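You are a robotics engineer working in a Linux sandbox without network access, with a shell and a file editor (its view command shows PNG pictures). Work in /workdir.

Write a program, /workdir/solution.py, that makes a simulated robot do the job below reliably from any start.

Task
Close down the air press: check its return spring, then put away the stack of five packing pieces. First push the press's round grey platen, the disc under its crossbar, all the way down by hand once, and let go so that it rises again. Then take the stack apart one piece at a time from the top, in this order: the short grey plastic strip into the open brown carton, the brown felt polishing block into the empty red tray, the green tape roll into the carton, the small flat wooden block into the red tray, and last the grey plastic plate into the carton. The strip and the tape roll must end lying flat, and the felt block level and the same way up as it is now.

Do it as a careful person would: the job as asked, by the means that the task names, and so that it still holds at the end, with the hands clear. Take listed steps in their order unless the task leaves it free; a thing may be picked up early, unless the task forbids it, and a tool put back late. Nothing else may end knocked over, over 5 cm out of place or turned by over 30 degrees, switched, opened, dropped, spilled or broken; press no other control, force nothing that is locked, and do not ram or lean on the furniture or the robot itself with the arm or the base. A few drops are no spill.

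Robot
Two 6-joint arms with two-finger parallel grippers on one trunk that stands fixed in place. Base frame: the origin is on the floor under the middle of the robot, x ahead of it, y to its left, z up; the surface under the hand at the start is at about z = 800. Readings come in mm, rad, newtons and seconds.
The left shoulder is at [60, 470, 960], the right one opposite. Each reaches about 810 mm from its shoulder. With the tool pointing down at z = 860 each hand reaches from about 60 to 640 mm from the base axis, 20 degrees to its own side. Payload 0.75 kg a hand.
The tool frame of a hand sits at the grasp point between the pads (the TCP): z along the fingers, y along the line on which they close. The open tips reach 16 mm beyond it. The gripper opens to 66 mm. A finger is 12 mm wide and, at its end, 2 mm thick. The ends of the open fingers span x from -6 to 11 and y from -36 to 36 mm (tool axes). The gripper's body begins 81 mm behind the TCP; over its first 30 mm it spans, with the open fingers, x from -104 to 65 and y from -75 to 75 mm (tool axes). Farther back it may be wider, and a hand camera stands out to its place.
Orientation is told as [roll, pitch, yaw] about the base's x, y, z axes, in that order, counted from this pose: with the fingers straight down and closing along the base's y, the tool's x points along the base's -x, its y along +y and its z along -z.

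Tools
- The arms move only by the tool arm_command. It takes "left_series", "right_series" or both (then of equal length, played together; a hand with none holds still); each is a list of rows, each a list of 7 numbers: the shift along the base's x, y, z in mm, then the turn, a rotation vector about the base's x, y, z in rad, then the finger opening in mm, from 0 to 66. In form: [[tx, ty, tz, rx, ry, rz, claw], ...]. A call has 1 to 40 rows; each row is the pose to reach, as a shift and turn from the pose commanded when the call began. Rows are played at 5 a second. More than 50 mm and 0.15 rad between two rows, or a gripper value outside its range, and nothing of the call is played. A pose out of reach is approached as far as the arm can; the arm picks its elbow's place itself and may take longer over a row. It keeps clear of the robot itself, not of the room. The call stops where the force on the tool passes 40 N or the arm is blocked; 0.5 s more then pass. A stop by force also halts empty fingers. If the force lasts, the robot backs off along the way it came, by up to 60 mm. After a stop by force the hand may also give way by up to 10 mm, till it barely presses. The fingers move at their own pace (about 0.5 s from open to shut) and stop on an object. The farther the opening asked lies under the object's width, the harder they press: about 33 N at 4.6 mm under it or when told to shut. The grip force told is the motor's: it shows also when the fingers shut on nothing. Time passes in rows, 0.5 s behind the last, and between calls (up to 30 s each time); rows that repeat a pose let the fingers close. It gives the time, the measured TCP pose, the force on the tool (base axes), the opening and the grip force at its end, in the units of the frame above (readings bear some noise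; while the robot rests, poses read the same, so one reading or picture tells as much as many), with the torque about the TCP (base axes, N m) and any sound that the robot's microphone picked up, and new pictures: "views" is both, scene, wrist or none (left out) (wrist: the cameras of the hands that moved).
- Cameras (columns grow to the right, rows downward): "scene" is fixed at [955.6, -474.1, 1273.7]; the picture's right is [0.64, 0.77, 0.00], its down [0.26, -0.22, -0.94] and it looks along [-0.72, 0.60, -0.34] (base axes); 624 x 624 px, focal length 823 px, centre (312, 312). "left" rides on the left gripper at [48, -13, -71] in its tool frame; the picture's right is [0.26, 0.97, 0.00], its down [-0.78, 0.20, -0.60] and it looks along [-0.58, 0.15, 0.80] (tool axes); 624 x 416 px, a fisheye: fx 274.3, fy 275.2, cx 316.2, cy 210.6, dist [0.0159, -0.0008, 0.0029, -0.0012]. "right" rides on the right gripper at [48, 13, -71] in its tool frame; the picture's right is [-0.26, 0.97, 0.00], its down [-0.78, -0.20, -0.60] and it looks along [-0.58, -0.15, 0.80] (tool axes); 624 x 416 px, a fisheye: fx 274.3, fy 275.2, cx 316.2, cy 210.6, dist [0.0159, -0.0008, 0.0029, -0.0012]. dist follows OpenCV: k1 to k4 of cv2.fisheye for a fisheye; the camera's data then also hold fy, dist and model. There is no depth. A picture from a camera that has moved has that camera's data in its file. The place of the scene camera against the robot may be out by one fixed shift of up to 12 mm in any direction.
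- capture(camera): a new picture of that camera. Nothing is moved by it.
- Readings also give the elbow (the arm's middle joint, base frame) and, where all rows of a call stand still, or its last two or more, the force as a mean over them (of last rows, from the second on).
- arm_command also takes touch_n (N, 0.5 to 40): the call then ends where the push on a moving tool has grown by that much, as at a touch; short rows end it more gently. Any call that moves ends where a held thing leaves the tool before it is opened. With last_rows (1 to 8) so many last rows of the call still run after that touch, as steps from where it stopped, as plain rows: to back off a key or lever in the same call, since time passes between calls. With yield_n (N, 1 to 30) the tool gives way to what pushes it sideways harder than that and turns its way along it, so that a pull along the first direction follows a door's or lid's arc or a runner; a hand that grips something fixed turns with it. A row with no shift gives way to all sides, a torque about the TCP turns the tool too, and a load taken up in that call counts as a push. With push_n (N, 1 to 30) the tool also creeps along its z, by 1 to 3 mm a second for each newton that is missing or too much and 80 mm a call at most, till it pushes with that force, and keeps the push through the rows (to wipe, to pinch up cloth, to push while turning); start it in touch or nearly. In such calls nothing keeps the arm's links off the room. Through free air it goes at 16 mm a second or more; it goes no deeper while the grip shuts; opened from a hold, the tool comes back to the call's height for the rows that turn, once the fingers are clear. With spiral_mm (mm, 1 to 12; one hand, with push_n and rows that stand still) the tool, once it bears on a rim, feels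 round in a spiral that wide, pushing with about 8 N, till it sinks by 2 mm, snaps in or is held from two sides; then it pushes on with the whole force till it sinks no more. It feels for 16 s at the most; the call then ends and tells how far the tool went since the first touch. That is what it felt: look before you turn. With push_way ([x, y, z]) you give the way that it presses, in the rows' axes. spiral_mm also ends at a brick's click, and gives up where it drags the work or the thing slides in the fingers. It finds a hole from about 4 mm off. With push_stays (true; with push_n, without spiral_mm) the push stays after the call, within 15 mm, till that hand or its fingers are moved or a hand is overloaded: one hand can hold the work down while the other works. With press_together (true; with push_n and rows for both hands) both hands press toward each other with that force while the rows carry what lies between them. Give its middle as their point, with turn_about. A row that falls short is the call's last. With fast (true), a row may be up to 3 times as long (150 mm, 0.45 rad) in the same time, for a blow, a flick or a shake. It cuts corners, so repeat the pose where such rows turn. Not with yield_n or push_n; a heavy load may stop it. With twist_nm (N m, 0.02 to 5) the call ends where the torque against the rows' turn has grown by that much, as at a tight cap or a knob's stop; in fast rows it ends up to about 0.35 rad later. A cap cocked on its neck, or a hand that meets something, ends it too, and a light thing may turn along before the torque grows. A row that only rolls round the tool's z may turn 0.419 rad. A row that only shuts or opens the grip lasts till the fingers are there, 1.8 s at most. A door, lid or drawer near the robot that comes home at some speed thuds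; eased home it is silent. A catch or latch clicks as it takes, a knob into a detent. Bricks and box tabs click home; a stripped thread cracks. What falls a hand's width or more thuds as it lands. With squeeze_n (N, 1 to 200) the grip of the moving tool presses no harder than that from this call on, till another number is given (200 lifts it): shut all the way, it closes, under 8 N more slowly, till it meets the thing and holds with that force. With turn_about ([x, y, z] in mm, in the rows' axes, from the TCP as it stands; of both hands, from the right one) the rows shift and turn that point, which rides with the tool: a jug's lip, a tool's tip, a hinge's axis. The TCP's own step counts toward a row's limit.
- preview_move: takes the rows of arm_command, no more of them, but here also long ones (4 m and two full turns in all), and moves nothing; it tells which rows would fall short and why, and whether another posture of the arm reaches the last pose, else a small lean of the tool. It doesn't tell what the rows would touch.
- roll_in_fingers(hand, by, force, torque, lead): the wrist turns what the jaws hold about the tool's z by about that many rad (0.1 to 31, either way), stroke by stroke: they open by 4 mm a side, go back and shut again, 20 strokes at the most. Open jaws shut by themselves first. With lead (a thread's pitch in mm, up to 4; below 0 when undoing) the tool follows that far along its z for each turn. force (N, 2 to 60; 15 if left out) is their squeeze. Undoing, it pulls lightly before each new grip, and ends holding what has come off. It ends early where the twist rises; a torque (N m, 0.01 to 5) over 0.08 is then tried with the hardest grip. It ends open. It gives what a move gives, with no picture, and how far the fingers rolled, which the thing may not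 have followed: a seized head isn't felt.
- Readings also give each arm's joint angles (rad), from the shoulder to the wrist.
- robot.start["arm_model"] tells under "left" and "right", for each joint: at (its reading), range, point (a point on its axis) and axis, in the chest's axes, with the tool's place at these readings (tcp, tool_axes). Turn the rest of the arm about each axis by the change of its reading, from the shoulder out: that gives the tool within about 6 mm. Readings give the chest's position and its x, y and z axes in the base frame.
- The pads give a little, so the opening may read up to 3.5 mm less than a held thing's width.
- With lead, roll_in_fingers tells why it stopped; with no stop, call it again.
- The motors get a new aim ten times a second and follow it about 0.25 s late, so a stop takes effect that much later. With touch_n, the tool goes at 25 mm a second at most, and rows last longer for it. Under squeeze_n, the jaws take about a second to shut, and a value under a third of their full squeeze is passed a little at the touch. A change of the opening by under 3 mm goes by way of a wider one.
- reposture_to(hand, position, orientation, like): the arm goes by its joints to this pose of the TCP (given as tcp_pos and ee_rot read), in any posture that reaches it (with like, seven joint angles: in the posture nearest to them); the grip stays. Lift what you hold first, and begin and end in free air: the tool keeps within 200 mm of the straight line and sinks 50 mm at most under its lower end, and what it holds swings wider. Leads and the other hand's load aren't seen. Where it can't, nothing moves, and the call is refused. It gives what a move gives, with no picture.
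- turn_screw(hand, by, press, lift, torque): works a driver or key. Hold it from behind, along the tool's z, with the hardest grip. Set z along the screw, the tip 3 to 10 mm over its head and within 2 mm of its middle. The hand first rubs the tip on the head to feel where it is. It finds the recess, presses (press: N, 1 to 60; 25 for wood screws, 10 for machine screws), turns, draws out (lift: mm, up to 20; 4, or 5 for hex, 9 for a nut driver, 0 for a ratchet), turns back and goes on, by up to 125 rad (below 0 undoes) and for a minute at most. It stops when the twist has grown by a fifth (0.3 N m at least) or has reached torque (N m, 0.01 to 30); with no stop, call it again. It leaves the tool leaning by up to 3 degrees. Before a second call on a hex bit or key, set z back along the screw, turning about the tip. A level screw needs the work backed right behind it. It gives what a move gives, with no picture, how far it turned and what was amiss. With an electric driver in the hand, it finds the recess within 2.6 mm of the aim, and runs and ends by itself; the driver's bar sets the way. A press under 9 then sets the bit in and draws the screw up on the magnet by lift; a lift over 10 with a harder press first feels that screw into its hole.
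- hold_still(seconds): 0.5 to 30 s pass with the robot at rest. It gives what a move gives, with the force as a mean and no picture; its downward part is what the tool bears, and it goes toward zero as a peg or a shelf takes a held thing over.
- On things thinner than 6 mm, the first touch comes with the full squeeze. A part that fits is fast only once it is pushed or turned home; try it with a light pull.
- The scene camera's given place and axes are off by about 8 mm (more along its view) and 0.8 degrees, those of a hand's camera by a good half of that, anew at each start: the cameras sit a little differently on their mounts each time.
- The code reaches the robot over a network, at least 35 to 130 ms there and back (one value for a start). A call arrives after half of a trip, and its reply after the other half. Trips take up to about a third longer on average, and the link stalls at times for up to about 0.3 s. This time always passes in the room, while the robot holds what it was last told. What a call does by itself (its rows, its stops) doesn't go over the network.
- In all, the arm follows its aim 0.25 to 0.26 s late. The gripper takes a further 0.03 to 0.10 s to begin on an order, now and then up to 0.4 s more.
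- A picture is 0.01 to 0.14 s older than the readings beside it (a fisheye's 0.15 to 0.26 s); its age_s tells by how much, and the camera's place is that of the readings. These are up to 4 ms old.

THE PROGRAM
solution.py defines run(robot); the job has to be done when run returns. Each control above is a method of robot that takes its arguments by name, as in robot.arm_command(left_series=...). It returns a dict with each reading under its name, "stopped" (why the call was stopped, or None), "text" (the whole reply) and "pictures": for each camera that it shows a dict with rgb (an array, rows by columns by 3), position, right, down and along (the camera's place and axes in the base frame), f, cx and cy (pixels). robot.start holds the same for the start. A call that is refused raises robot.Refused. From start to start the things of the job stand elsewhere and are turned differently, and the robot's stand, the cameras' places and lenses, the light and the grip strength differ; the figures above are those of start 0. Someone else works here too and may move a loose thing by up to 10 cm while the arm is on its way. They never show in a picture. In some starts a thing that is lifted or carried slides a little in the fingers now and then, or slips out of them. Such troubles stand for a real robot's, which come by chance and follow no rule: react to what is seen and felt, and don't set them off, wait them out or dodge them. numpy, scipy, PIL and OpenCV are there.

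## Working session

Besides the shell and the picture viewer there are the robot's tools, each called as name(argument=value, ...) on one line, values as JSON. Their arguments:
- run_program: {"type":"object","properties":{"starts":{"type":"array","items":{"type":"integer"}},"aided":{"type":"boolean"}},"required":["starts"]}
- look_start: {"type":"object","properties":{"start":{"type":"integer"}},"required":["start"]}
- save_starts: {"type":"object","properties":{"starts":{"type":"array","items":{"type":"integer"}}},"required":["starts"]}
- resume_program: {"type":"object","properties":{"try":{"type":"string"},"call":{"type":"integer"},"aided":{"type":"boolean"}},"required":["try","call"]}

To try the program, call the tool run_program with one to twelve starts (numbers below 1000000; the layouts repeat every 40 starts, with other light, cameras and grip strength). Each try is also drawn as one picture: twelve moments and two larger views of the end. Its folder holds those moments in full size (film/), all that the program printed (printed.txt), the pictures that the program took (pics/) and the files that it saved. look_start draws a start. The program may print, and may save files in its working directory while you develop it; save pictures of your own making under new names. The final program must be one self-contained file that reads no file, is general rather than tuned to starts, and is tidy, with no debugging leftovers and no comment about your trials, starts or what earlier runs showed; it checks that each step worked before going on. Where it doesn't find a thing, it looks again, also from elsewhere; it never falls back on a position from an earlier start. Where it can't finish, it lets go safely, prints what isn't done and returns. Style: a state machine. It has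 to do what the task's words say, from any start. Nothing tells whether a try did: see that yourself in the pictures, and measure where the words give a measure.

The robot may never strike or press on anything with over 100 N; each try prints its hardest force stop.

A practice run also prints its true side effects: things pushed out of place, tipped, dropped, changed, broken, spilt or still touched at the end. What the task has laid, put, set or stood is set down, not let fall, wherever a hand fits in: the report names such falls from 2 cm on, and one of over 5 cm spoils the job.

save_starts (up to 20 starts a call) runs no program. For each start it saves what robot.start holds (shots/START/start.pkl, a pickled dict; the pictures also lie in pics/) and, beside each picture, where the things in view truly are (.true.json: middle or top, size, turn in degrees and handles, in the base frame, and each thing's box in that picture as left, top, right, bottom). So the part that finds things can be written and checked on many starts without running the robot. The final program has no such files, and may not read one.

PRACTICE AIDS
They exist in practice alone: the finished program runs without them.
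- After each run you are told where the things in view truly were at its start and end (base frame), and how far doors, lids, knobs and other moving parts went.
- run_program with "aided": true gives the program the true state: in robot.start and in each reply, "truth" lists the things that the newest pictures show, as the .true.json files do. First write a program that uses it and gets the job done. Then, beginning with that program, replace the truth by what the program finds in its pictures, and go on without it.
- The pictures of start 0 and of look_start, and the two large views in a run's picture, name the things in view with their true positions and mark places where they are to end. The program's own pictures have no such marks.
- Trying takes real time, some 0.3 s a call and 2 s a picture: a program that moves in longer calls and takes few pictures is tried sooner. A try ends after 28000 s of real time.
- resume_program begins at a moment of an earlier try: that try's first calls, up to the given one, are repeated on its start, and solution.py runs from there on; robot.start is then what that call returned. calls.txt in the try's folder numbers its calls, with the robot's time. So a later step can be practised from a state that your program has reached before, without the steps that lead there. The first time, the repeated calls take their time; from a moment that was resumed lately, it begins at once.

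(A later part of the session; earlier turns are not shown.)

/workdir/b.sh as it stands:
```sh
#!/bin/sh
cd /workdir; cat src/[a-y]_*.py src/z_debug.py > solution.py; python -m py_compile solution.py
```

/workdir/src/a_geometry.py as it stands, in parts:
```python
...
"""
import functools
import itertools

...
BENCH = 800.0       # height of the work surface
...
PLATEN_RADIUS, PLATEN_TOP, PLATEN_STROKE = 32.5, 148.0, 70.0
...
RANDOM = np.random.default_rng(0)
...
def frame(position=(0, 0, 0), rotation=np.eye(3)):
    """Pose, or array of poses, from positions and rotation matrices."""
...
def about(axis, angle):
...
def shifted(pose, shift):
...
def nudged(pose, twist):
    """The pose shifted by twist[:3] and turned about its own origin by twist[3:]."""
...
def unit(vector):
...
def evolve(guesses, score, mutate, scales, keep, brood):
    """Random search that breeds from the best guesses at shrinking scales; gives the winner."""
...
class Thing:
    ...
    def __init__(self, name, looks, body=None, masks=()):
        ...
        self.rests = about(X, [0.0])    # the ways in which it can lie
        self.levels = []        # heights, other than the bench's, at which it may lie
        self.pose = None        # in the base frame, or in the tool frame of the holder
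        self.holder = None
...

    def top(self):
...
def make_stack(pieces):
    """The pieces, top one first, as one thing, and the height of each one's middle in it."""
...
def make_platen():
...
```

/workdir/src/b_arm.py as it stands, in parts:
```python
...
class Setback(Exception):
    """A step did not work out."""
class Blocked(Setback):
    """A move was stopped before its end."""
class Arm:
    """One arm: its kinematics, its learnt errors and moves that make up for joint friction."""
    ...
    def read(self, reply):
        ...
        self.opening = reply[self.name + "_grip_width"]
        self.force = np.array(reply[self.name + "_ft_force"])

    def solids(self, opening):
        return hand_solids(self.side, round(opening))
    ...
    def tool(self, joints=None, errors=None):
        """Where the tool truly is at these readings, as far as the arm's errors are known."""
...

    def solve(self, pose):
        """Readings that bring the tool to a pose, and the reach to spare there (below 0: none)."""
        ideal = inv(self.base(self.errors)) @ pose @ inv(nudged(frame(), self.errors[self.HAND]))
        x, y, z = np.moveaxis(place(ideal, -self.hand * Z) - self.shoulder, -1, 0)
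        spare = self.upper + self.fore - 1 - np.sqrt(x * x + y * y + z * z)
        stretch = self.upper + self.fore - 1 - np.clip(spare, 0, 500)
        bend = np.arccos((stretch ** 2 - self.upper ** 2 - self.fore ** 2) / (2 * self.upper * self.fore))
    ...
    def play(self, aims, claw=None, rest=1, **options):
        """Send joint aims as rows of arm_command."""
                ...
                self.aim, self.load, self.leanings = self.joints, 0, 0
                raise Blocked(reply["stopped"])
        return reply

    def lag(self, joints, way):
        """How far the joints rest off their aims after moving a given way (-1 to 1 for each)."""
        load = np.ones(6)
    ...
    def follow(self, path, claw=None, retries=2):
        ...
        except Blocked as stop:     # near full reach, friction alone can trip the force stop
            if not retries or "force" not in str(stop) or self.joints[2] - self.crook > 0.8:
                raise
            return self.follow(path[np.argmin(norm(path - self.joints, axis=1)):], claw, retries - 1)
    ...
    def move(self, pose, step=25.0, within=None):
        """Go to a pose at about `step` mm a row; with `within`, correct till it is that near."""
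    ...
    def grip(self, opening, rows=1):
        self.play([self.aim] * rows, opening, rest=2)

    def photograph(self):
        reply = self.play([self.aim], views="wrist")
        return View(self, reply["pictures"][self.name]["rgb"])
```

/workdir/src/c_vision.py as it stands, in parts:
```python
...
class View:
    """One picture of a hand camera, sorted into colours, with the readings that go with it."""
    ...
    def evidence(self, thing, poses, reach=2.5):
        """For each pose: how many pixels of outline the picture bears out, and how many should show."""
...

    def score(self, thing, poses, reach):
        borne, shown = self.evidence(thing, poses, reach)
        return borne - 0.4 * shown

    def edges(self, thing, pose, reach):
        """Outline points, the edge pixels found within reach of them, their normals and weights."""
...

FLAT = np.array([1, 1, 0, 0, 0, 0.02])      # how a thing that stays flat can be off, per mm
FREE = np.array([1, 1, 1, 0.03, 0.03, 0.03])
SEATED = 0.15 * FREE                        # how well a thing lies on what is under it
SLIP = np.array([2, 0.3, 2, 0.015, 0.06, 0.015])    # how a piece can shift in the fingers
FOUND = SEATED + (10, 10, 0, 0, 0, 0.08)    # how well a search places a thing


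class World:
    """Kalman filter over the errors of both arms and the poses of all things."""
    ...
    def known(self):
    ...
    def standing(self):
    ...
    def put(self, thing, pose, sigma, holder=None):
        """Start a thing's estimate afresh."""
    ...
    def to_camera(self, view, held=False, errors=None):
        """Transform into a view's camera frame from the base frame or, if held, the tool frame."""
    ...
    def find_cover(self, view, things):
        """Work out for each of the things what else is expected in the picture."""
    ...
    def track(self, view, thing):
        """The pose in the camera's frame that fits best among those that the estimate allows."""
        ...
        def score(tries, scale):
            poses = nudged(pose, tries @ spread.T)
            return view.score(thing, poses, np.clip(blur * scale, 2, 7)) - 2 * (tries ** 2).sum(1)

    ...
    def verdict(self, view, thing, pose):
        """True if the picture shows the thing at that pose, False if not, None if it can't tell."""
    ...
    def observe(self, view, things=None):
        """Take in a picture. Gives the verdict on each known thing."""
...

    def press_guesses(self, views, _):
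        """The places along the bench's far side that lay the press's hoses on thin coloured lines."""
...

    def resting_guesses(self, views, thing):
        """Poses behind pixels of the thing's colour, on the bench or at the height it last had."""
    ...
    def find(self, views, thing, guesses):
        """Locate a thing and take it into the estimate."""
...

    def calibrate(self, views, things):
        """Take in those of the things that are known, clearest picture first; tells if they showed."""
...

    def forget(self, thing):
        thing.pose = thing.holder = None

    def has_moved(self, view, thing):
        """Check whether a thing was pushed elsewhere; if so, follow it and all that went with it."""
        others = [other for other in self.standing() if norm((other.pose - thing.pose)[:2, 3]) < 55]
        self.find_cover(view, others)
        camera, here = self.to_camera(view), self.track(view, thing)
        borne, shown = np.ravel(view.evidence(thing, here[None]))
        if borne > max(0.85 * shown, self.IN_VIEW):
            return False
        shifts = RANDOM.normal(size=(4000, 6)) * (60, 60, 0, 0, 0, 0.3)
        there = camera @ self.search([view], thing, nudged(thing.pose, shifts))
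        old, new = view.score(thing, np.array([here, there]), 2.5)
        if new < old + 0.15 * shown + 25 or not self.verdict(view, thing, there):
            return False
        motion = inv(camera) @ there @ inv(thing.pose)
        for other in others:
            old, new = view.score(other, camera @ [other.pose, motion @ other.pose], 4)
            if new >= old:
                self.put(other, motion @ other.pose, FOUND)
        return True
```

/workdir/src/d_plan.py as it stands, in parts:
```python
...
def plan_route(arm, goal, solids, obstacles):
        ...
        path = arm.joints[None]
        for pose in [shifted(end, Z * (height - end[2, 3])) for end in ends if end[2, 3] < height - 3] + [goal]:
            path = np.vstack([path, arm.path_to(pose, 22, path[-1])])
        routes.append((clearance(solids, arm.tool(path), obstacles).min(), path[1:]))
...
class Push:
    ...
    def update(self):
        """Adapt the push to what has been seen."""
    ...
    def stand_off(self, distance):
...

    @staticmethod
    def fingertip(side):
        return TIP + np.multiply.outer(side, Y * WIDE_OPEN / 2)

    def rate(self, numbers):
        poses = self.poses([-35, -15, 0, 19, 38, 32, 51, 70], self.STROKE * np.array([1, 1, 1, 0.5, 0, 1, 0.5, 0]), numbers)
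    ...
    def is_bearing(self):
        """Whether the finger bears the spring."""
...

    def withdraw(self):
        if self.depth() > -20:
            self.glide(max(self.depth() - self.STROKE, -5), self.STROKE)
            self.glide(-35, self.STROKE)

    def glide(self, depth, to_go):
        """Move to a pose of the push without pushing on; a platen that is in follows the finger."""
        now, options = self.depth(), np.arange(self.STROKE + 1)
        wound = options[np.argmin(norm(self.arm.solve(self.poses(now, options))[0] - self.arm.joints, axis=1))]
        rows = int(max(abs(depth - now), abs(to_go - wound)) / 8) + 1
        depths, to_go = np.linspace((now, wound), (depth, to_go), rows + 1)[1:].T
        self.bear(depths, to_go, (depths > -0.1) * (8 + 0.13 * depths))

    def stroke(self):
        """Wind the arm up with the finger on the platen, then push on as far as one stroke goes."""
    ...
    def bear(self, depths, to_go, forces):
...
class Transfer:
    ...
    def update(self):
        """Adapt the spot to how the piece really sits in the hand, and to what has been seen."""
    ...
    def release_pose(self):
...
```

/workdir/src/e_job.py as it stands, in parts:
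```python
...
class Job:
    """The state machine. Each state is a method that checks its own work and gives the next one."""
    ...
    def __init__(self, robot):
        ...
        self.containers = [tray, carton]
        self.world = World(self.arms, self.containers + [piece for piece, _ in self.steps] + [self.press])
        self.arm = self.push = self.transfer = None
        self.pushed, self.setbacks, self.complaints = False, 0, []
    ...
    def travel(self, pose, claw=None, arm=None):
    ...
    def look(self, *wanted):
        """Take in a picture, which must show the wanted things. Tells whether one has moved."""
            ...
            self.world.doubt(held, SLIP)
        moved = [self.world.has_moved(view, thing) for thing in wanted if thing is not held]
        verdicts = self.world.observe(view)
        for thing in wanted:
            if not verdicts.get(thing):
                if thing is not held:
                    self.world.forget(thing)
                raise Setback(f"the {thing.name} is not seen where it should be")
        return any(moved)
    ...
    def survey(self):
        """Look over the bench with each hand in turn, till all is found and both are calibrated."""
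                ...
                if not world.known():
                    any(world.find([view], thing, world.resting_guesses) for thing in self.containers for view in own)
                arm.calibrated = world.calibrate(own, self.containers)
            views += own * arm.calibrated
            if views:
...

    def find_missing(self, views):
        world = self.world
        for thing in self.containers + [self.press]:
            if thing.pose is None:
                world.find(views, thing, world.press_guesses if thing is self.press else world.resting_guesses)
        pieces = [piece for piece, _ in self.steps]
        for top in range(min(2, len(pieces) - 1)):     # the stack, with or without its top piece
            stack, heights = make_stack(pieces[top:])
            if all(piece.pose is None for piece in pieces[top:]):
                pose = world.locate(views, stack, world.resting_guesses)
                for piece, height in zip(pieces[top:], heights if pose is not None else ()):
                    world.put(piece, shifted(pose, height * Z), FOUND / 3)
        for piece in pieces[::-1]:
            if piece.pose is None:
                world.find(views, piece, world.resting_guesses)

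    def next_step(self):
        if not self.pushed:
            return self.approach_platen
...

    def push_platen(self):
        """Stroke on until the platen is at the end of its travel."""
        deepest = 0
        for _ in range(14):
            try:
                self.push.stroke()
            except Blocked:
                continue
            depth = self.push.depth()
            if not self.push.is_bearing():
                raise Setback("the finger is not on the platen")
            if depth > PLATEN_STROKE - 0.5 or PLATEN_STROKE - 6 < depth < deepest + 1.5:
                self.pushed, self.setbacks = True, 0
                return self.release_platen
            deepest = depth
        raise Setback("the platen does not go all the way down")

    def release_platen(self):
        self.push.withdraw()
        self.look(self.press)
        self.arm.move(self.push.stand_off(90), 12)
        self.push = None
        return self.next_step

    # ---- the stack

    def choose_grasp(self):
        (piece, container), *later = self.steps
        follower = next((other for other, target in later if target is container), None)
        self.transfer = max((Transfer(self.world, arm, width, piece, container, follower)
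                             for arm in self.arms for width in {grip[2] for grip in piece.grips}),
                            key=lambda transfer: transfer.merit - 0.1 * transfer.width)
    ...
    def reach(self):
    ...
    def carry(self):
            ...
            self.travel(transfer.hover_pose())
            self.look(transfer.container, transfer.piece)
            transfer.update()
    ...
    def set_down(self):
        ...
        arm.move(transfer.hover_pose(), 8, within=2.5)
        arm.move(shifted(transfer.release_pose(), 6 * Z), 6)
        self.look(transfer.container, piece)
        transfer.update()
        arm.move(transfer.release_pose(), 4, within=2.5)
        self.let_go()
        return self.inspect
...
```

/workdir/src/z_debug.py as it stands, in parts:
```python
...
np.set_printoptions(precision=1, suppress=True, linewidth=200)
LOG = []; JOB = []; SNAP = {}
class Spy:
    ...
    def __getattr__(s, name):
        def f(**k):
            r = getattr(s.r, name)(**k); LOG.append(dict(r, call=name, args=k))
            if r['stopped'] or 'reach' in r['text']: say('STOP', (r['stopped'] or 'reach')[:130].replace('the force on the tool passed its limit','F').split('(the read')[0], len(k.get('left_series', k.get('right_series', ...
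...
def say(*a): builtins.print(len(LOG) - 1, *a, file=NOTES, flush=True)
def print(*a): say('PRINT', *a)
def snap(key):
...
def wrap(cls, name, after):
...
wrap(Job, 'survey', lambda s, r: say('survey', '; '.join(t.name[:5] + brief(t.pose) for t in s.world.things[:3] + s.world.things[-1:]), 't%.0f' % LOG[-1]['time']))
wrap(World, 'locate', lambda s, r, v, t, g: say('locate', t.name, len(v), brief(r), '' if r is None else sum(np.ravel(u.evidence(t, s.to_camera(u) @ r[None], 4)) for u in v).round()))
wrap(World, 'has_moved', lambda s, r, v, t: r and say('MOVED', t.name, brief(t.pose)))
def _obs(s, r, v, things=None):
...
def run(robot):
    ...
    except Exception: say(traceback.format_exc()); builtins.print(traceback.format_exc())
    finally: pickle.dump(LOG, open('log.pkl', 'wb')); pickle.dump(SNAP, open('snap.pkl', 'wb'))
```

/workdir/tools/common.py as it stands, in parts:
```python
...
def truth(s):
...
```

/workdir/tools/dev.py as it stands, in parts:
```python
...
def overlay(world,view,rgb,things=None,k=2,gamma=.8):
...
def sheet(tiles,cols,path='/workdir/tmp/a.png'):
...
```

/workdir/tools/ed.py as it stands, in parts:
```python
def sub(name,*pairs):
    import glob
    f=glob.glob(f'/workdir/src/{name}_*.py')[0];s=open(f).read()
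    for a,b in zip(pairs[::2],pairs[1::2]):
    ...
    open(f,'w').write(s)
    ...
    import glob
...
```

```bash
cd /workdir && python - <<'E'
import pickle
L=pickle.load(open('runs/025_start3/log.pkl','rb'))
print([ (i,bool(r.get('stopped'))) for i,r in enumerate(L) if 'thud' in r.get('text','')])
L=pickle.load(open('runs/026_start0/log.pkl','rb'))
print([ (i,bool(r.get('stopped'))) for i,r in enumerate(L) if 'heard' in r.get('text','')])
print(L[115].keys());print(L[115]['text']);print(L[116]['text'][:900]);print(L[120]['text'][:500]);print(L[121]['text'][:400]);print(L[210]['text'][:400])
E
```

```text
[(7, True), (14, False), (30, True), (41, False), (48, False), (55, False), (65, False), (98, True)]
[(115, False)]
dict_keys(['stopped', 'text', 'time', 'left_tcp_pos', 'left_ee_rot', 'left_ft_force', 'left_ft_torque', 'left_grip_width', 'left_finger_force', 'left_joint angles', 'left_elbow', 'right_tcp_pos', 'right_ee_rot', 'right_ft_force', 'right_ft_torque', 'right_grip_width', 'right_finger_force', 'right_joint angles', 'right_elbow', "left joints allow a turn about the tool's z of", 'chest position', 'chest axes', 'heard', 'stops so far', 'pictures', 'call', 'args'])
time: 313.1
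left_tcp_pos: [640.8, 2.3, 910.8]
left_ee_rot: [-1.264, 0.335, 1.251]
left_ft_force: [-5.8, 4.2, 33.2]
left_ft_torque: [-0.18, -0.44, 0.34]
left_grip_width: 60.2
left_finger_force: 0.2
left_joint angles: [0.763, 0.984, 0.0, 0.956, -1.759, 0.33, -2.492]
left_elbow: [264.0, 274.2, 1076.0]
right_tcp_pos: [233.5, -443.2, 1112.2]
right_ee_rot: [0.066, 0.015, 0.028]
right_ft_force: [1.8, -0.6, 2.7]
right_ft_torque: [0.0, 0.18, 0.0]
right_grip_width: 66.0
right_finger_force: 0.0
right_joint angles: [0.077, -0.581, 0.0, 1.923, 0.068, 1.812, 0.065]
right_elbow: [-54.0, -479.0, 1243.9]
left joints allow a turn about the tool's z of: [0.524, -5.585]
chest position: [-0.9, 0.1, 959.9]
chest axes: [[1.0, 0.0, 0.0009], [0.0, 1.0, -0.0001], [-0.0009, 0.0001, 1.0]]
heard: thud
stops so far: 24, the hardest at 55 N
time: 314.4
left_tcp_pos: [638.6, 0.5, 916.2]
left_ee_rot: [-1.351, 0.229, 1.245]
left_ft_force: [-10.4, 8.2, 6.1]
left_ft_torque: [0.25, 0.13, 0.2]
left_grip_width: 64.9
left_finger_force: 0.1
left_joint angles: [0.785, 0.998, 0.0, 0.962, -1.929, 0.428, -2.428]
left_elbow: [261.0, 269.1, 1072.9]
right_tcp_pos: [233.4, -443.3, 1112.1]
right_ee_rot: [0.066, 0.015, 0.028]
right_ft_force: [1.9, 1.0, 2.2]
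right_ft_torque: [-0.03, 0.2, 0.02]
right_grip_width: 66.0
right_finger_force: 0.0
right_joint angles: [0.077, -0.581, 0.0, 1.923, 0.068, 1.812, 0.065]
right_elbow: [-54.0, -479.0, 1243.9]
left joints allow a turn about the tool's z of: [0.524, -5.411]
chest position: [-0.4, 0.1, 959.9]
chest axes: [[1.0, -0.0001, 0.0004], [0.0001, 1.0, -0.0002], [-0.0004, 0.0002, 1.0]]
stops so far: 25, the hardest at 55 N
stopped in row 4 (left hand): the force on the tool passed its limit at 42 N (the re
time: 330.0
left_tcp_pos: [446.0, -6.7, 1020.3]
left_ee_rot: [0.237, 0.84, -2.525]
left_ft_force: [-5.2, 11.3, 0.0]
left_ft_torque: [-0.09, -0.27, -0.21]
left_grip_width: 48.6
left_finger_force: 0.1
left_joint angles: [1.138, 1.025, 0.0, 0.258, -0.86, 1.662, -1.667]
left_elbow: [180.0, 209.0, 1064.8]
left hand out of reach, approached as far as the arm can: row 25 (row 25: the arm is stretched; short by 5.0 mm and 0.07 rad)
right_tcp_pos: [233.4, -443.2, 1112.0]
right_ee_rot: [0.066, 0.014, 0.02
time: 331.0
left_tcp_pos: [443.7, -7.3, 1017.0]
left_ee_rot: [0.248, 0.801, -2.505]
left_ft_force: [-0.9, 0.2, 0.1]
left_ft_torque: [0.0, -0.19, -0.13]
left_grip_width: 37.1
left_finger_force: 0.0
left_joint angles: [1.134, 1.054, 0.0, 0.194, -0.829, 1.689, -1.669]
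left_elbow: [183.3, 206.9, 1057.0]
left hand out of reach, approached as far as the arm can: row 2 (row 2: the arm is stretched; short
time: 515.3
left_tcp_pos: [402.3, 138.3, 826.5]
left_ee_rot: [0.019, 0.201, 1.663]
left_ft_force: [7.2, -4.7, 2.9]
left_mean force: [6.37, -4.88, 3.34]
left_ft_torque: [0.31, 0.27, -0.05]
left_grip_width: 13.9
left_finger_force: 29.3
left_joint angles: [0.705, 0.522, 0.0, 1.644, 0.206, 0.853, 2.241]
left_elbow: [213.0, 340.0, 1190.0]
left hand out of reach, approached as far as the arm can: row 1 
```

```bash
cd /workdir && python - <<'E'
import pickle,numpy as np
np.set_printoptions(precision=2,suppress=True,linewidth=200)
L=pickle.load(open('runs/026_start0/log.pkl','rb'))
for i in (120,121,210):
    print([l for l in L[i]['text'].split('\n') if 'reach' in l])
print(np.array(L[210]['args']['left_series'])[:2])
for i in range(203,213): print(i,L[i]['time'],L[i]['left_tcp_pos'],L[i]['left_ft_force'],L[i]['left_grip_width'],np.array(L[i]['args']['left_series'])[-1])
for i in range(224,232): print(i,L[i]['time'],L[i]['right_tcp_pos'],L[i]['right_ft_force'],L[i]['right_grip_width'],np.array(L[i]['args']['right_series'])[-1])
print(L[0]['arm_model']['left']['range'])
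E
cat runs/026_start0/printed.txt | tail -30 | cut -c1-300
```

```text
['left hand out of reach, approached as far as the arm can: row 25 (row 25: the arm is stretched; short by 5.0 mm and 0.07 rad)']
['left hand out of reach, approached as far as the arm can: row 2 (row 2: the arm is stretched; short by 5.0 mm and 0.087 rad)']
["left hand out of reach, approached as far as the arm can: row 1 (row 1: the arm can't take that pose from this posture; short by 0.0 mm and 0.052 rad)"]
[[ 0.    0.    0.    0.    0.    0.    8.25]
 [ 0.    0.    0.    0.    0.    0.   12.5 ]]
203 506.5 [403.9, 140.1, 830.0] [2.1, -1.6, 5.4] 13.9 [ -4.73   1.62 -53.32   0.02   0.01   0.     4.  ]
204 507.5 [403.7, 140.2, 829.6] [0.9, -1.2, 4.7] 13.9 [0. 0. 0. 0. 0. 0. 4.]
205 509.3 [403.2, 138.3, 827.2] [3.0, -2.7, 9.5] 13.9 [-0.26  0.22 -5.09 -0.03  0.    0.01  4.  ]
206 510.6 [403.6, 138.1, 826.6] [11.1, -9.4, 13.3] 13.9 [-1.6   1.24 -3.14 -0.    0.   -0.01  4.  ]
207 511.8 [403.4, 137.9, 826.5] [-11.0, 9.4, 7.0] 13.9 [ 1.57 -3.53  1.5   0.01 -0.   -0.    4.  ]
208 513.0 [403.1, 137.9, 826.4] [-9.1, 8.7, 7.0] 13.9 [-1.92  0.74 -1.79  0.01  0.01 -0.    4.  ]
209 514.1 [402.2, 138.3, 826.3] [2.8, -1.1, 11.0] 13.9 [-5.88  4.1  -6.25  0.01  0.02  0.    4.  ]
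210 515.3 [402.3, 138.3, 826.5] [7.2, -4.7, 2.9] 13.9 [ 0.  0.  0.  0.  0.  0. 21.]
211 517.9 [396.3, 138.6, 882.7] [-1.9, 1.7, -10.3] 21.1 [ 6.26 -5.74 90.59 -0.04 -0.05 -0.01 21.  ]
212 518.9 [396.6, 138.5, 883.2] [-1.4, 0.5, -9.9] 21.1 [ 0.  0.  0.  0.  0.  0. 21.]
224 558.9 [285.5, -186.3, 871.3] [-0.7, -0.1, 4.6] 41.8 [ 0.  0.  0.  0.  0.  0. 35.]
225 560.8 [286.6, -185.7, 864.3] [2.4, 3.2, 5.9] 41.8 [ 0.51  0.34 -7.18  0.    0.   -0.03 35.  ]
226 563.0 [287.0, -186.9, 829.5] [1.9, 2.3, 6.5] 41.8 [  0.02  -0.09 -35.02   0.    -0.    -0.    35.  ]
227 564.0 [286.9, -187.0, 829.2] [1.5, 2.5, 6.0] 41.8 [ 0.  0.  0.  0.  0.  0. 35.]
228 565.6 [287.2, -186.5, 824.4] [-0.2, -1.0, 10.7] 41.8 [ 0.06  0.99 -6.45 -0.01 -0.01  0.02 35.  ]
229 567.8 [287.5, -186.6, 824.0] [0.8, -1.1, 12.3] 51.7 [ 0.  0.  0.  0.  0.  0. 52.]
230 570.4 [287.3, -184.6, 888.0] [-1.5, -2.0, -8.7] 52.0 [ 4.93  6.15 81.7   0.04 -0.03  0.01 52.  ]
231 571.4 [287.5, -184.4, 888.4] [-0.6, -1.5, -8.5] 52.0 [ 0.  0.  0.  0.  0.  0. 52.]
[[-3.05433, 3.05433], [-1.81514, 1.22173], [0.0, 0.0], [0.03491, 3.10669], [-3.05433, 3.05433], [-1.8326, 2.19911], [-3.05433, 3.05433]]
```

```bash
cd /workdir && cat > tools/t15.py <<'E'
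exec(open('/workdir/tools/dev.py').read())
np.set_printoptions(precision=3)
run,h,i0,i1=sys.argv[1],sys.argv[2],int(sys.argv[3]),int(sys.argv[4])
L=pickle.load(open(f'/workdir/runs/{run}/log.pkl','rb'));a=Arm(types.SimpleNamespace(start=L[0]),h)
for i in range(i0,i1+1):
    r=L[i];a.read(r);u=unit(a.reach(a.joints))
    print(i,'q',a.joints,'F %.0f %.0f'%(u@a.force,unit(Z-u[2]*u)@a.force),a.force,'w',a.opening,(r['stopped'] or '')[:330])
    if len(sys.argv)>5 and str(i) in sys.argv[5:]: print(np.array(r['args'][h+'_series'])[:,:6].round(2))
E
python tools/t15.py 026_start0 left 110 118 113 116; python -c "
import sys;sys.path.insert(0,'tools')
from common import *
T=truth(0);print({k:(v.get('centre'),v.get('yaw')) for k,v in T.items() if 'tray' in k or 'carton' in k})"
```

```text
110 q [ 0.813  0.941  1.019 -2.258  0.663 -2.185] F -27 5 [-19.9  18.3   4.5] w 66.0 
111 q [ 0.803  0.942  1.037 -2.327  0.651 -2.096] F 22 12 [ 15.5 -15.4  12.7] w 63.9 
112 q [ 0.77   0.941  0.946 -1.646  0.351 -2.611] F -3 27 [-2.7  3.7 26.5] w 62.2 
113 q [ 0.787  0.953  0.948 -1.796  0.424 -2.536] F -10 4 [-8.9  5.2  3.9] w 64.9 stopped in row 4 (left hand): the force on the tool passed its limit at 40 N (the readings are from after the stop); the commanded pose is now the measured one
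[[ 1.75 -2.9  15.76  0.01 -0.07  0.01]
 [ 2.6  -6.98 33.18  0.01 -0.14  0.01]
 [ 0.45 -7.51 32.83  0.03 -0.2   0.01]
 [-1.19 -7.59 32.43  0.04 -0.27  0.01]
 [-1.94 -6.87 32.11  0.06 -0.33 -0.01]
 [-2.44 -6.25 31.95  0.09 -0.41 -0.04]
 [-2.44 -6.25 31.95  0.09 -0.41 -0.04]]
114 q [ 0.796  0.986  1.035 -2.365  0.623 -2.121] F -7 21 [-5.5  3.1 21.1] w 63.2 
115 q [ 0.763  0.984  0.956 -1.759  0.33  -2.492] F -7 33 [-5.8  4.2 33.2] w 60.2 
116 q [ 0.785  0.998  0.962 -1.929  0.428 -2.428] F -13 6 [-10.4   8.2   6.1] w 64.9 stopped in row 4 (left hand): the force on the tool passed its limit at 42 N (the readings are from after the stop); the commanded pose is now the measured one
[[  4.19  -4.71  24.56   0.01  -0.08   0.01]
 [  7.12 -10.2   50.96   0.01  -0.17   0.01]
 [  5.92 -11.39  61.22   0.02  -0.24   0.01]
 [  5.24 -11.93  71.57   0.03  -0.31   0.01]
 [  5.09 -11.91  82.12   0.03  -0.38   0.  ]
 [  5.79 -10.99  92.93   0.04  -0.46  -0.01]
 [  5.79 -10.99  92.93   0.04  -0.46  -0.01]]
117 q [ 0.796  1.     1.044 -2.358  0.613 -2.114] F 6 12 [ 4.1 -4.7 11.6] w 64.3 
118 q [ 0.833  0.911  0.97  -2.135  0.7   -2.3  ] F 7 -9 [ 6.1 -4.2 -8. ] w 66.0 
{'coaster carton': ([411.0, 162.0, 822.0], 75.0), 'red parts tray': ([310.0, -171.0, 816.0], -10.0)}
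```

```bash
cd /workdir && cat > tmp/e.py <<'E'
from ed import *
# geometry
sub('a',"""        self.levels = []        # heights, other than the bench's, at which it may lie
""","")
# arm
sub('b','''        self.force = np.array(reply[self.name + "_ft_force"])
''','''        self.force = np.array(reply[self.name + "_ft_force"])
        self.thud = "thud" in str(reply.get("heard"))
''','''    def solve(self, pose):
        """Readings that bring the tool to a pose, and the reach to spare there (below 0: none)."""
''','''    def solve(self, pose, reserve=6):
        """Readings that bring the tool to a pose, or a reserve short of full reach; and the reach to spare."""
''',"np.clip(spare, 0, 500)","np.clip(spare, reserve, 500)",
'''                raise Blocked(reply["stopped"])
''','''                raise Blocked(reply["stopped"])
            if "out of reach" in reply["text"]:
                self.aim = self.joints
                raise Blocked("the hand falls short of its aim")
''','''            if not retries or "force" not in str(stop) or self.joints[2] - self.crook > 0.8:
''','''            if not retries or self.joints[2] - self.crook > 0.9:
''','''        self.play([self.aim] * rows, opening, rest=2)
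''','''        try:
            self.play([self.aim] * rows, opening, rest=2)
        except Blocked:     # the hand bears on something: ease it first
            self.move(shifted(self.tool(), 2 * Z))
            self.play([self.aim] * rows, opening, rest=2)
''')
# vision
cut('c','    def resting_guesses','    def calibrate','''    def resting_guesses(self, views, thing, levels=(BENCH,)):
        """Poses behind pixels of the thing's colour in which it rests at one of the levels."""
        guesses = []
        for view in views:
            count = 3000 // len(views)
            rests = thing.rests[RANDOM.integers(len(thing.rests), size=count)]
            spots = self.spots(view, thing, RANDOM.choice(levels, count) + abs(rests[:, 2]) @ thing.size / 2)
            guesses.append(frame(spots, about(Z, RANDOM.uniform(0, 2 * np.pi, count)) @ rests))
        return np.concatenate(guesses)

    def tally(self, views, thing, poses, reach=4):
        """The evidence of several pictures together."""
        return sum(np.array(view.evidence(thing, self.to_camera(view, thing.holder) @ poses, reach)) for view in views)

    def score(self, views, thing, poses, reach=2.5):
        return (1, -MISS_COST) @ self.tally(views, thing, poses, reach)

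    def shows(self, views, thing, pose):
        """Whether the pictures together show the thing at this pose."""
        borne, shown = self.tally(views, thing, pose[None])[:, 0]
        return borne > max(0.5 * shown, 2 * self.IN_VIEW)

    def search(self, views, thing, guesses, freedom=FLAT):
        """The pose near any of the guesses that the pictures together bear out best."""
        def mutate(poses, scale):
            return nudged(poses, scale * freedom * RANDOM.normal(size=(len(poses), 6)))

        return evolve(guesses, lambda poses, scale: self.score(views, thing, poses, np.clip(scale, 2, 7)),
                      mutate, (8, 6, 5, 4, 3, 2, 1.5, 1, 0.7), 40, 10)

    def prepare(self, views, thing):
        for view in views:
            self.find_cover(view, [thing])

    def adopt(self, views, thing, pose, sigma):
        """Take a thing into the estimate if the pictures show it at this pose; tells if they do."""
        if self.shows(views, thing, pose):
            self.put(thing, pose, sigma)
            self.calibrate(views, [thing])
        return thing.pose is not None

    def find_container(self, views, container):
        self.prepare(views, container)
        pose = self.search(views, container, self.resting_guesses(views, container))
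        return self.adopt(views, container, pose, FOUND + 20 * SLIDE)

    def find_press(self, views, press):
        self.prepare(views, press)
        pose = self.search(views, press, self.press_guesses(views), SLIDE / 2)
        return self.adopt(views, press, pose, SEATED + FLAT + 15 * SLIDE)

    def find_stack(self, views, pieces):
        """Look for these pieces lying on one another, the first on top."""
        stack, heights = make_stack(pieces)
        self.prepare(views, stack)
        pose = self.search(views, stack, self.resting_guesses(views, stack))
        found = self.shows(views, stack, pose)
        for piece, height in zip(pieces, heights):
            self.put(piece, shifted(pose, height * Z), SEATED + 2 * FLAT)
        self.prepare(views, pieces[0])
        if found and self.shows(views, pieces[0], pieces[0].pose):
            return True
        self.forget(*pieces)
        return False

    def find_piece(self, views, piece, levels):
        """Look for a piece that rests at one of the levels or leans on something."""
        self.prepare(views, piece)
        guesses = self.resting_guesses(views, piece, levels)
        resting = self.search(views, piece, guesses)
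        guesses[::3] = resting
        leaning = self.search(views, piece, nudged(guesses, 10 * FREE * RANDOM.normal(size=(len(guesses), 6))), FREE)
        if (1.15, -1) @ self.score(views, piece, np.array([resting, leaning])) > 0:
            return self.adopt(views, piece, resting, FOUND + FREE / 2)
        return self.adopt(views, piece, leaning, 4 * FREE)

''')
sub('c','def press_guesses(self, views, _):','def press_guesses(self, views):',
'''    def forget(self, thing):
        thing.pose = thing.holder = None
''','''    @staticmethod
    def forget(*things):
        for thing in things:
            thing.pose = thing.holder = None
''','''    def score(self, thing, poses, reach):
        borne, shown = self.evidence(thing, poses, reach)
        return borne - 0.4 * shown

''','',"return view.score(thing, poses, np.clip(blur * scale, 2, 7)) - 2 * (tries ** 2).sum(1)",
"""borne, shown = view.evidence(thing, poses, np.clip(blur * scale, 2, 7))
            return borne - MISS_COST * shown - 2 * (tries ** 2).sum(1)""",
'''FLAT = np.array([1, 1, 0, 0, 0, 0.02])      # how a thing that stays flat can be off, per mm
FREE = np.array([1, 1, 1, 0.03, 0.03, 0.03])
''','''SLIDE = np.array([1, 1, 0, 0, 0, 0])        # ways in which a thing can be off, per mm: shifted,
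FLAT = np.array([1, 1, 0, 0, 0, 0.02])      # turned as well,
FREE = np.array([1, 1, 1, 0.03, 0.03, 0.03])    # or anyhow
''','''FOUND = SEATED + (10, 10, 0, 0, 0, 0.08)    # how well a search places a thing
''','''FOUND = SEATED + (10, 10, 0, 0, 0, 0.08)    # how well a search places a thing
MISS_COST = 0.4     # a pose scores its pixels of outline that are borne out, less this share of all
''')
cut('c','    def has_moved',None,'''    def has_moved(self, view, thing):
        """Check whether a thing was pushed or has slipped; if so, follow it and all that went with it."""
        spread, freedom, sigma, group = 4 * SLIP, SLIP / 2, 2 * SLIP, [thing]
        if not thing.holder:
            spread, freedom, sigma = 45 * SLIDE + 15 * FLAT, FLAT, FOUND
            group = [other for other in self.standing() if norm((other.pose - thing.pose)[:2, 3]) < 60]
        self.find_cover(view, group)
        camera = self.to_camera(view, thing.holder)
        here = inv(camera) @ self.track(view, thing)
        borne, shown = self.tally([view], thing, here[None], 2.5)[:, 0]
        if borne > max(0.85 * shown, self.IN_VIEW):
            return False
        there = self.search([view], thing, nudged(thing.pose, spread * RANDOM.normal(size=(4000, 6))), freedom)
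        old, new = self.score([view], thing, np.array([here, there]))
        if new < old + 0.15 * shown + 25 or not self.verdict(view, thing, camera @ there):
            return False
        motion = there @ inv(thing.pose)
        for other in group:
            old, new = self.score([view], other, np.array([other.pose, motion @ other.pose]), 4)
            if new >= old or other is thing:
                self.put(other, motion @ other.pose, sigma, thing.holder)
        return True
''')
# plan
sub('d','''        for pose in [shifted(end, Z * (height - end[2, 3])) for end in ends if end[2, 3] < height - 3] + [goal]:
''','''        raised = [shifted(end, Z * (height - end[2, 3])) for end in ends if end[2, 3] < height - 3]
        for pose in [arm.tool(arm.solve(pose, reserve=30)[0]) for pose in raised] + [goal]:
''','''    def withdraw(self):
        if self.depth() > -20:
            self.glide(max(self.depth() - self.STROKE, -5), self.STROKE)
            self.glide(-35, self.STROKE)
''','''    def withdraw(self):
        """Let the platen up gently and lift the finger off it."""
        for _ in range(8):
            if self.depth() < -20:
                return
            with contextlib.suppress(Blocked):
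                self.glide(self.depth() - self.STROKE if self.depth() > 45 else -35, self.STROKE)
        raise Blocked("the finger does not come off the platen")
''','''        rows = int(max(abs(depth - now), abs(to_go - wound)) / 8) + 1
        depths, to_go = np.linspace((now, wound), (depth, to_go), rows + 1)[1:].T
        self.bear(depths, to_go, (depths > -0.1) * (8 + 0.13 * depths))
''','''        rows = int(max(abs(depth - now), abs(to_go - wound)) / 7) + 1
        depths, to_go = np.linspace((now, wound), (depth, to_go), rows + 1)[1:].T
        self.bear(depths, to_go, (depths > -0.1) * (9 + 0.13 * depths))
''')
sub('a','import functools\n','import contextlib\nimport functools\n')
# job
sub('e','''        moved = [self.world.has_moved(view, thing) for thing in wanted if thing is not held]
        verdicts = self.world.observe(view)
        for thing in wanted:
            if not verdicts.get(thing):
                if thing is not held:
                    self.world.forget(thing)
''','''        moved = [self.world.has_moved(view, thing) for thing in wanted if thing is not self.press]
        verdicts, self.view = self.world.observe(view), view
        for thing in wanted:
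            if not verdicts.get(thing):
                if thing is not held:
                    self.world.forget(thing, *filter(thing.holds, self.world.standing()))
''','self.arm = self.push = self.transfer = None','self.arm = self.view = self.push = self.transfer = None',
'any(world.find([view], thing, world.resting_guesses) for thing in self.containers for view in own)',
'any(world.find_container([view], thing) for thing in self.containers for view in own)',
'''                arm.calibrated = world.calibrate(own, self.containers)
''','''            arm.calibrated |= world.calibrate(own, self.containers)
''','''        self.world = World(self.arms, self.containers + [piece for piece, _ in self.steps] + [self.press])
''','''        self.pieces = [piece for piece, _ in self.steps]
        self.world = World(self.arms, self.containers + self.pieces + [self.press])
''')
cut('e','    def find_missing','    def next_step','''    def find_missing(self, views):
        world, stacked = self.world, [piece for piece, _ in self.steps]
        for container in self.containers:
            if container.pose is None:
                world.find_container(views, container)
        if self.press.pose is None:
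            world.find_press(views, self.press)
        if not all(arm.calibrated for arm in self.arms):
            return
        if any(piece.pose is None for piece in stacked):
            world.forget(*stacked)
            any(world.find_stack(views, stacked[top:]) for top in range(len(stacked) - 1))
        for piece in self.pieces[::-1]:
            if piece.pose is None:
                tops = [other.top() for other in self.pieces if other.pose is not None]
                world.find_piece(views, piece, [BENCH, BENCH + 3] * 2 + tops)

''')
cut('e','    def push_platen','    # ---- the stack','''    def push_platen(self):
        """Stroke on until the platen is heard, or felt, to be at the end of its travel."""
        push, deepest = self.push, 0
        for _ in range(20):
            try:
                push.stroke()
            except Blocked:
                self.pushed = self.arm.thud and PLATEN_STROKE - 20 < push.depth() < PLATEN_STROKE + 7
            else:
                if not push.is_bearing():
                    raise Setback("the finger is not on the platen")
                depth = push.depth()
                self.pushed = depth > PLATEN_STROKE - 6 and (self.arm.thud or depth < deepest + 1.5)
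                deepest = depth
            if self.pushed:
                self.setbacks = 0
                return self.release_platen
        raise Setback("the platen does not go all the way down")

    def release_platen(self):
        self.push.withdraw()
        self.arm.move(self.push.stand_off(90), 12)
        self.push = None
        self.look(self.press)
        platen, depths = make_platen(), np.arange(PLATEN_STROKE)
        self.world.find_cover(self.view, [platen])
        if np.argmax(self.world.score([self.view], platen, shifted(self.press.pose, -np.outer(depths, Z)))) > 8:
            self.complaints.append("the platen has not risen again")
        return self.next_step

''')
sub('e','''        arm.move(shifted(transfer.release_pose(), 6 * Z), 6)
        self.look(transfer.container, piece)
        transfer.update()
        arm.move(transfer.release_pose(), 4, within=2.5)
''','''        arm.move(shifted(transfer.release_pose(), 7 * Z), 6)
        self.look(piece, transfer.container)
        transfer.update()
        arm.move(shifted(transfer.release_pose(), Z), 4)
''','self.look(transfer.container, transfer.piece)','self.look(transfer.piece, transfer.container)')
# debug
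sub('z',"r = getattr(s.r, name)(**k); LOG","t0 = time.time(); r = getattr(s.r, name)(**k); WALL[0] += time.time() - t0; LOG","LOG = []; JOB","WALL = [0, time.time()]; LOG = []; JOB",
"    finally: pickle","    finally: say('wall robot %.0f all %.0f cpu %.0f' % (WALL[0], time.time() - WALL[1], time.process_time())); pickle",
"def print(*a): say('PRINT', *a)","def print(*a): say('PRINT', *a); builtins.print(len(LOG) - 1, str(*a)[:110])")
cut('z',"wrap(World, 'locate'","wrap(World, 'has_moved'","""wrap(World, 'shows', lambda s, r, v, t, p: say('locate', t.name, len(v), r, brief(p), s.tally(v, t, p[None])[:, 0].round()))
""")
E
PYTHONPATH=tools python tmp/e.py && ./b.sh && cat > tools/rep.py <<'E'
exec(open('/workdir/tools/dev.py').read())
class Run:
    def __init__(s,run):
        d=glob.glob(f'/workdir/runs/{run}')[0];s.L=pickle.load(open(d+'/log.pkl','rb'));s.S=pickle.load(open(d+'/snap.pkl','rb'))
        s.pics=[i for i,r in enumerate(s.L) if i and r.get('pictures')]
    def fresh(s): return Job(types.SimpleNamespace(start=s.L[0]))
    def view(s,job,i):
        h,=s.L[i]['pictures'];a=next(a for a in job.arms if a.name==h);a.read(s.L[i]);return View(a,s.L[i]['pictures'][h]['rgb'])
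    def at(s,i,key='pre'):
        job=s.fresh();w=job.world;n=s.S[i,key];w.cov=n['cov'].copy()
        for a,e,c,l in zip(w.arms,n['errors'],n['cast'],n['last']): a.errors=e.copy();a.lens.cast=c;a.last_look=l;a.read(s.L[i]);a.calibrated=True
        for t,p,h in zip(w.things,n['poses'],n['holders']): t.pose=p;t.holder=next((a for a in w.arms if a.name==h),None)
        job.steps=job.steps[5-n['steps']:];v=s.view(job,i);job.arm=v.arm
        w.find_cover(v,[t for t in w.known() if t.holder in (None,v.arm)]);return job,w,v
def brief(P): return 'None' if P is None else '%s y%.0f t%.0f' % (P[:3, 3], np.degrees(np.arctan2(P[1, 0], P[0, 0])), np.degrees(np.arccos(min(P[2, 2], 1))))
if __name__=='__main__':
    R=Run(sys.argv[1]);T=[]
    for i in sys.argv[2:]:
        key='pre' if i.endswith('p') else 'post';i=int(i.rstrip('p'))
        job,w,v=R.at(i,key if (i,key) in R.S else 'pre');T.append(overlay(w,v,v.rgb,k=1 if len(sys.argv)>3 else 2))
    sheet(T,min(2,len(T)))
E
cat > tools/t16.py <<'E'
__name__='x';exec(open('/workdir/tools/rep.py').read())
# replay the first survey of runs
for run in sys.argv[1:]:
    R=Run(run);job=R.fresh();pics=iter(R.pics);t0=time.time()
    job.travel=lambda *a,**k:None
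    for a in job.arms: a.photograph=lambda:R.view(job,next(pics))
    try: job.survey()
    except Setback as e: print(e)
    print(run,'; '.join(t.name[:5]+brief(t.pose) for t in job.world.things[:3]+[job.press]),'%.0fs'%(time.time()-t0))
E
python tools/t16.py 026_start0; cat > tools/t17.py <<'E'
__name__='x';exec(open('/workdir/tools/rep.py').read())
R=Run(sys.argv[1]);T=[]
for i in map(int,sys.argv[2:]):
    job,w,v=R.at(i,'post');p=make_platen();w.find_cover(v,[p]);P=shifted(job.press.pose,-np.outer(np.arange(70),Z))
    s=w.score([v],p,P);print(i,s.argmax(),s[:10].round(),s[9:].max().round(),w.tally([v],p,P[:1])[:,0]);p.pose=job.press.pose;T.append(overlay(w,v,v.rgb,[p],k=1))
sheet(T,2)
E
python tools/t17.py 026_start0 65 67 107 109
```

```text
026_start0 red t[ 317.9 -173.5  816. ] y170 t0; carto[419.6 161.4 822.5] y-15 t0; strip[368.8 -31.9 882. ] y90 t0; press[659.5 -44.8 800. ] y0 t0 21s
65 50 [ 16.  -1. -35. -40. -38. -38. -31. -46. -37. -24.] 23.0 [113.6 213.5]
67 0 [ 144.   20.  -24.  -79. -120. -131. -141. -132. -130. -132.] 38.0 [426.2 506.6]
107 0 [ 61.  46.   5. -33. -43. -48. -51. -62. -52. -49.] 7.0 [157.9 210.1]
109 0 [ 66.  11. -40. -71. -83. -78. -80. -89. -87. -75.] 19.0 [192.7 215.5]
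```

View /workdir/tmp/a.png

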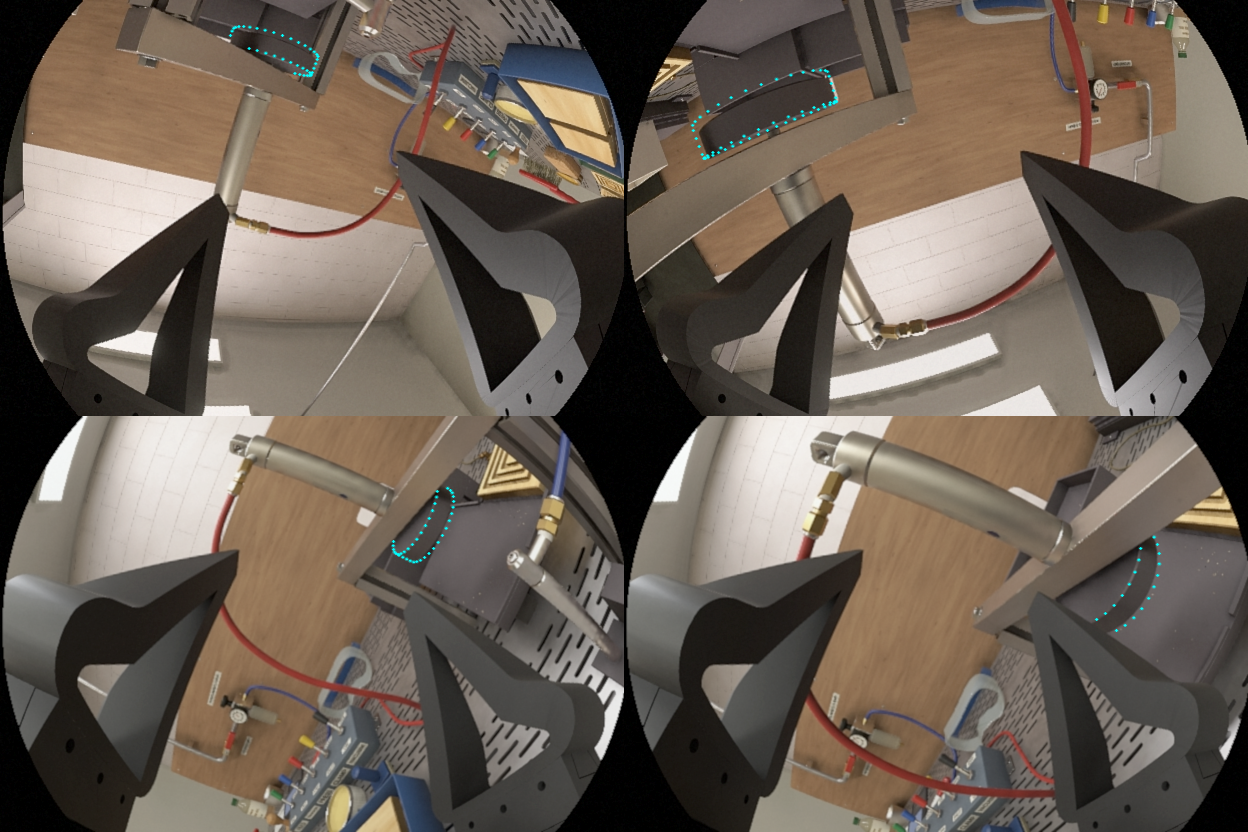

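```bash
cd /workdir && cat > tmp/e.py <<'E'
from ed import *
cut('e','    def release_platen','    # ---- the stack','''    def release_platen(self):
        self.push.withdraw()
        self.look(self.press)
        platen = make_platen()
        self.world.find_cover(self.view, [platen])
        raised = self.world.to_camera(self.view) @ shifted(self.press.pose, np.outer(np.arange(-4, 4), Z))
        if not any(self.world.verdict(self.view, platen, pose) for pose in raised):
            self.complaints.append("the platen is not seen to have risen again")
        self.arm.move(self.push.stand_off(90), 12)
        self.push = None
        return self.next_step

''')
E
PYTHONPATH=tools python tmp/e.py && ./b.sh
```

```text
(no output)
```

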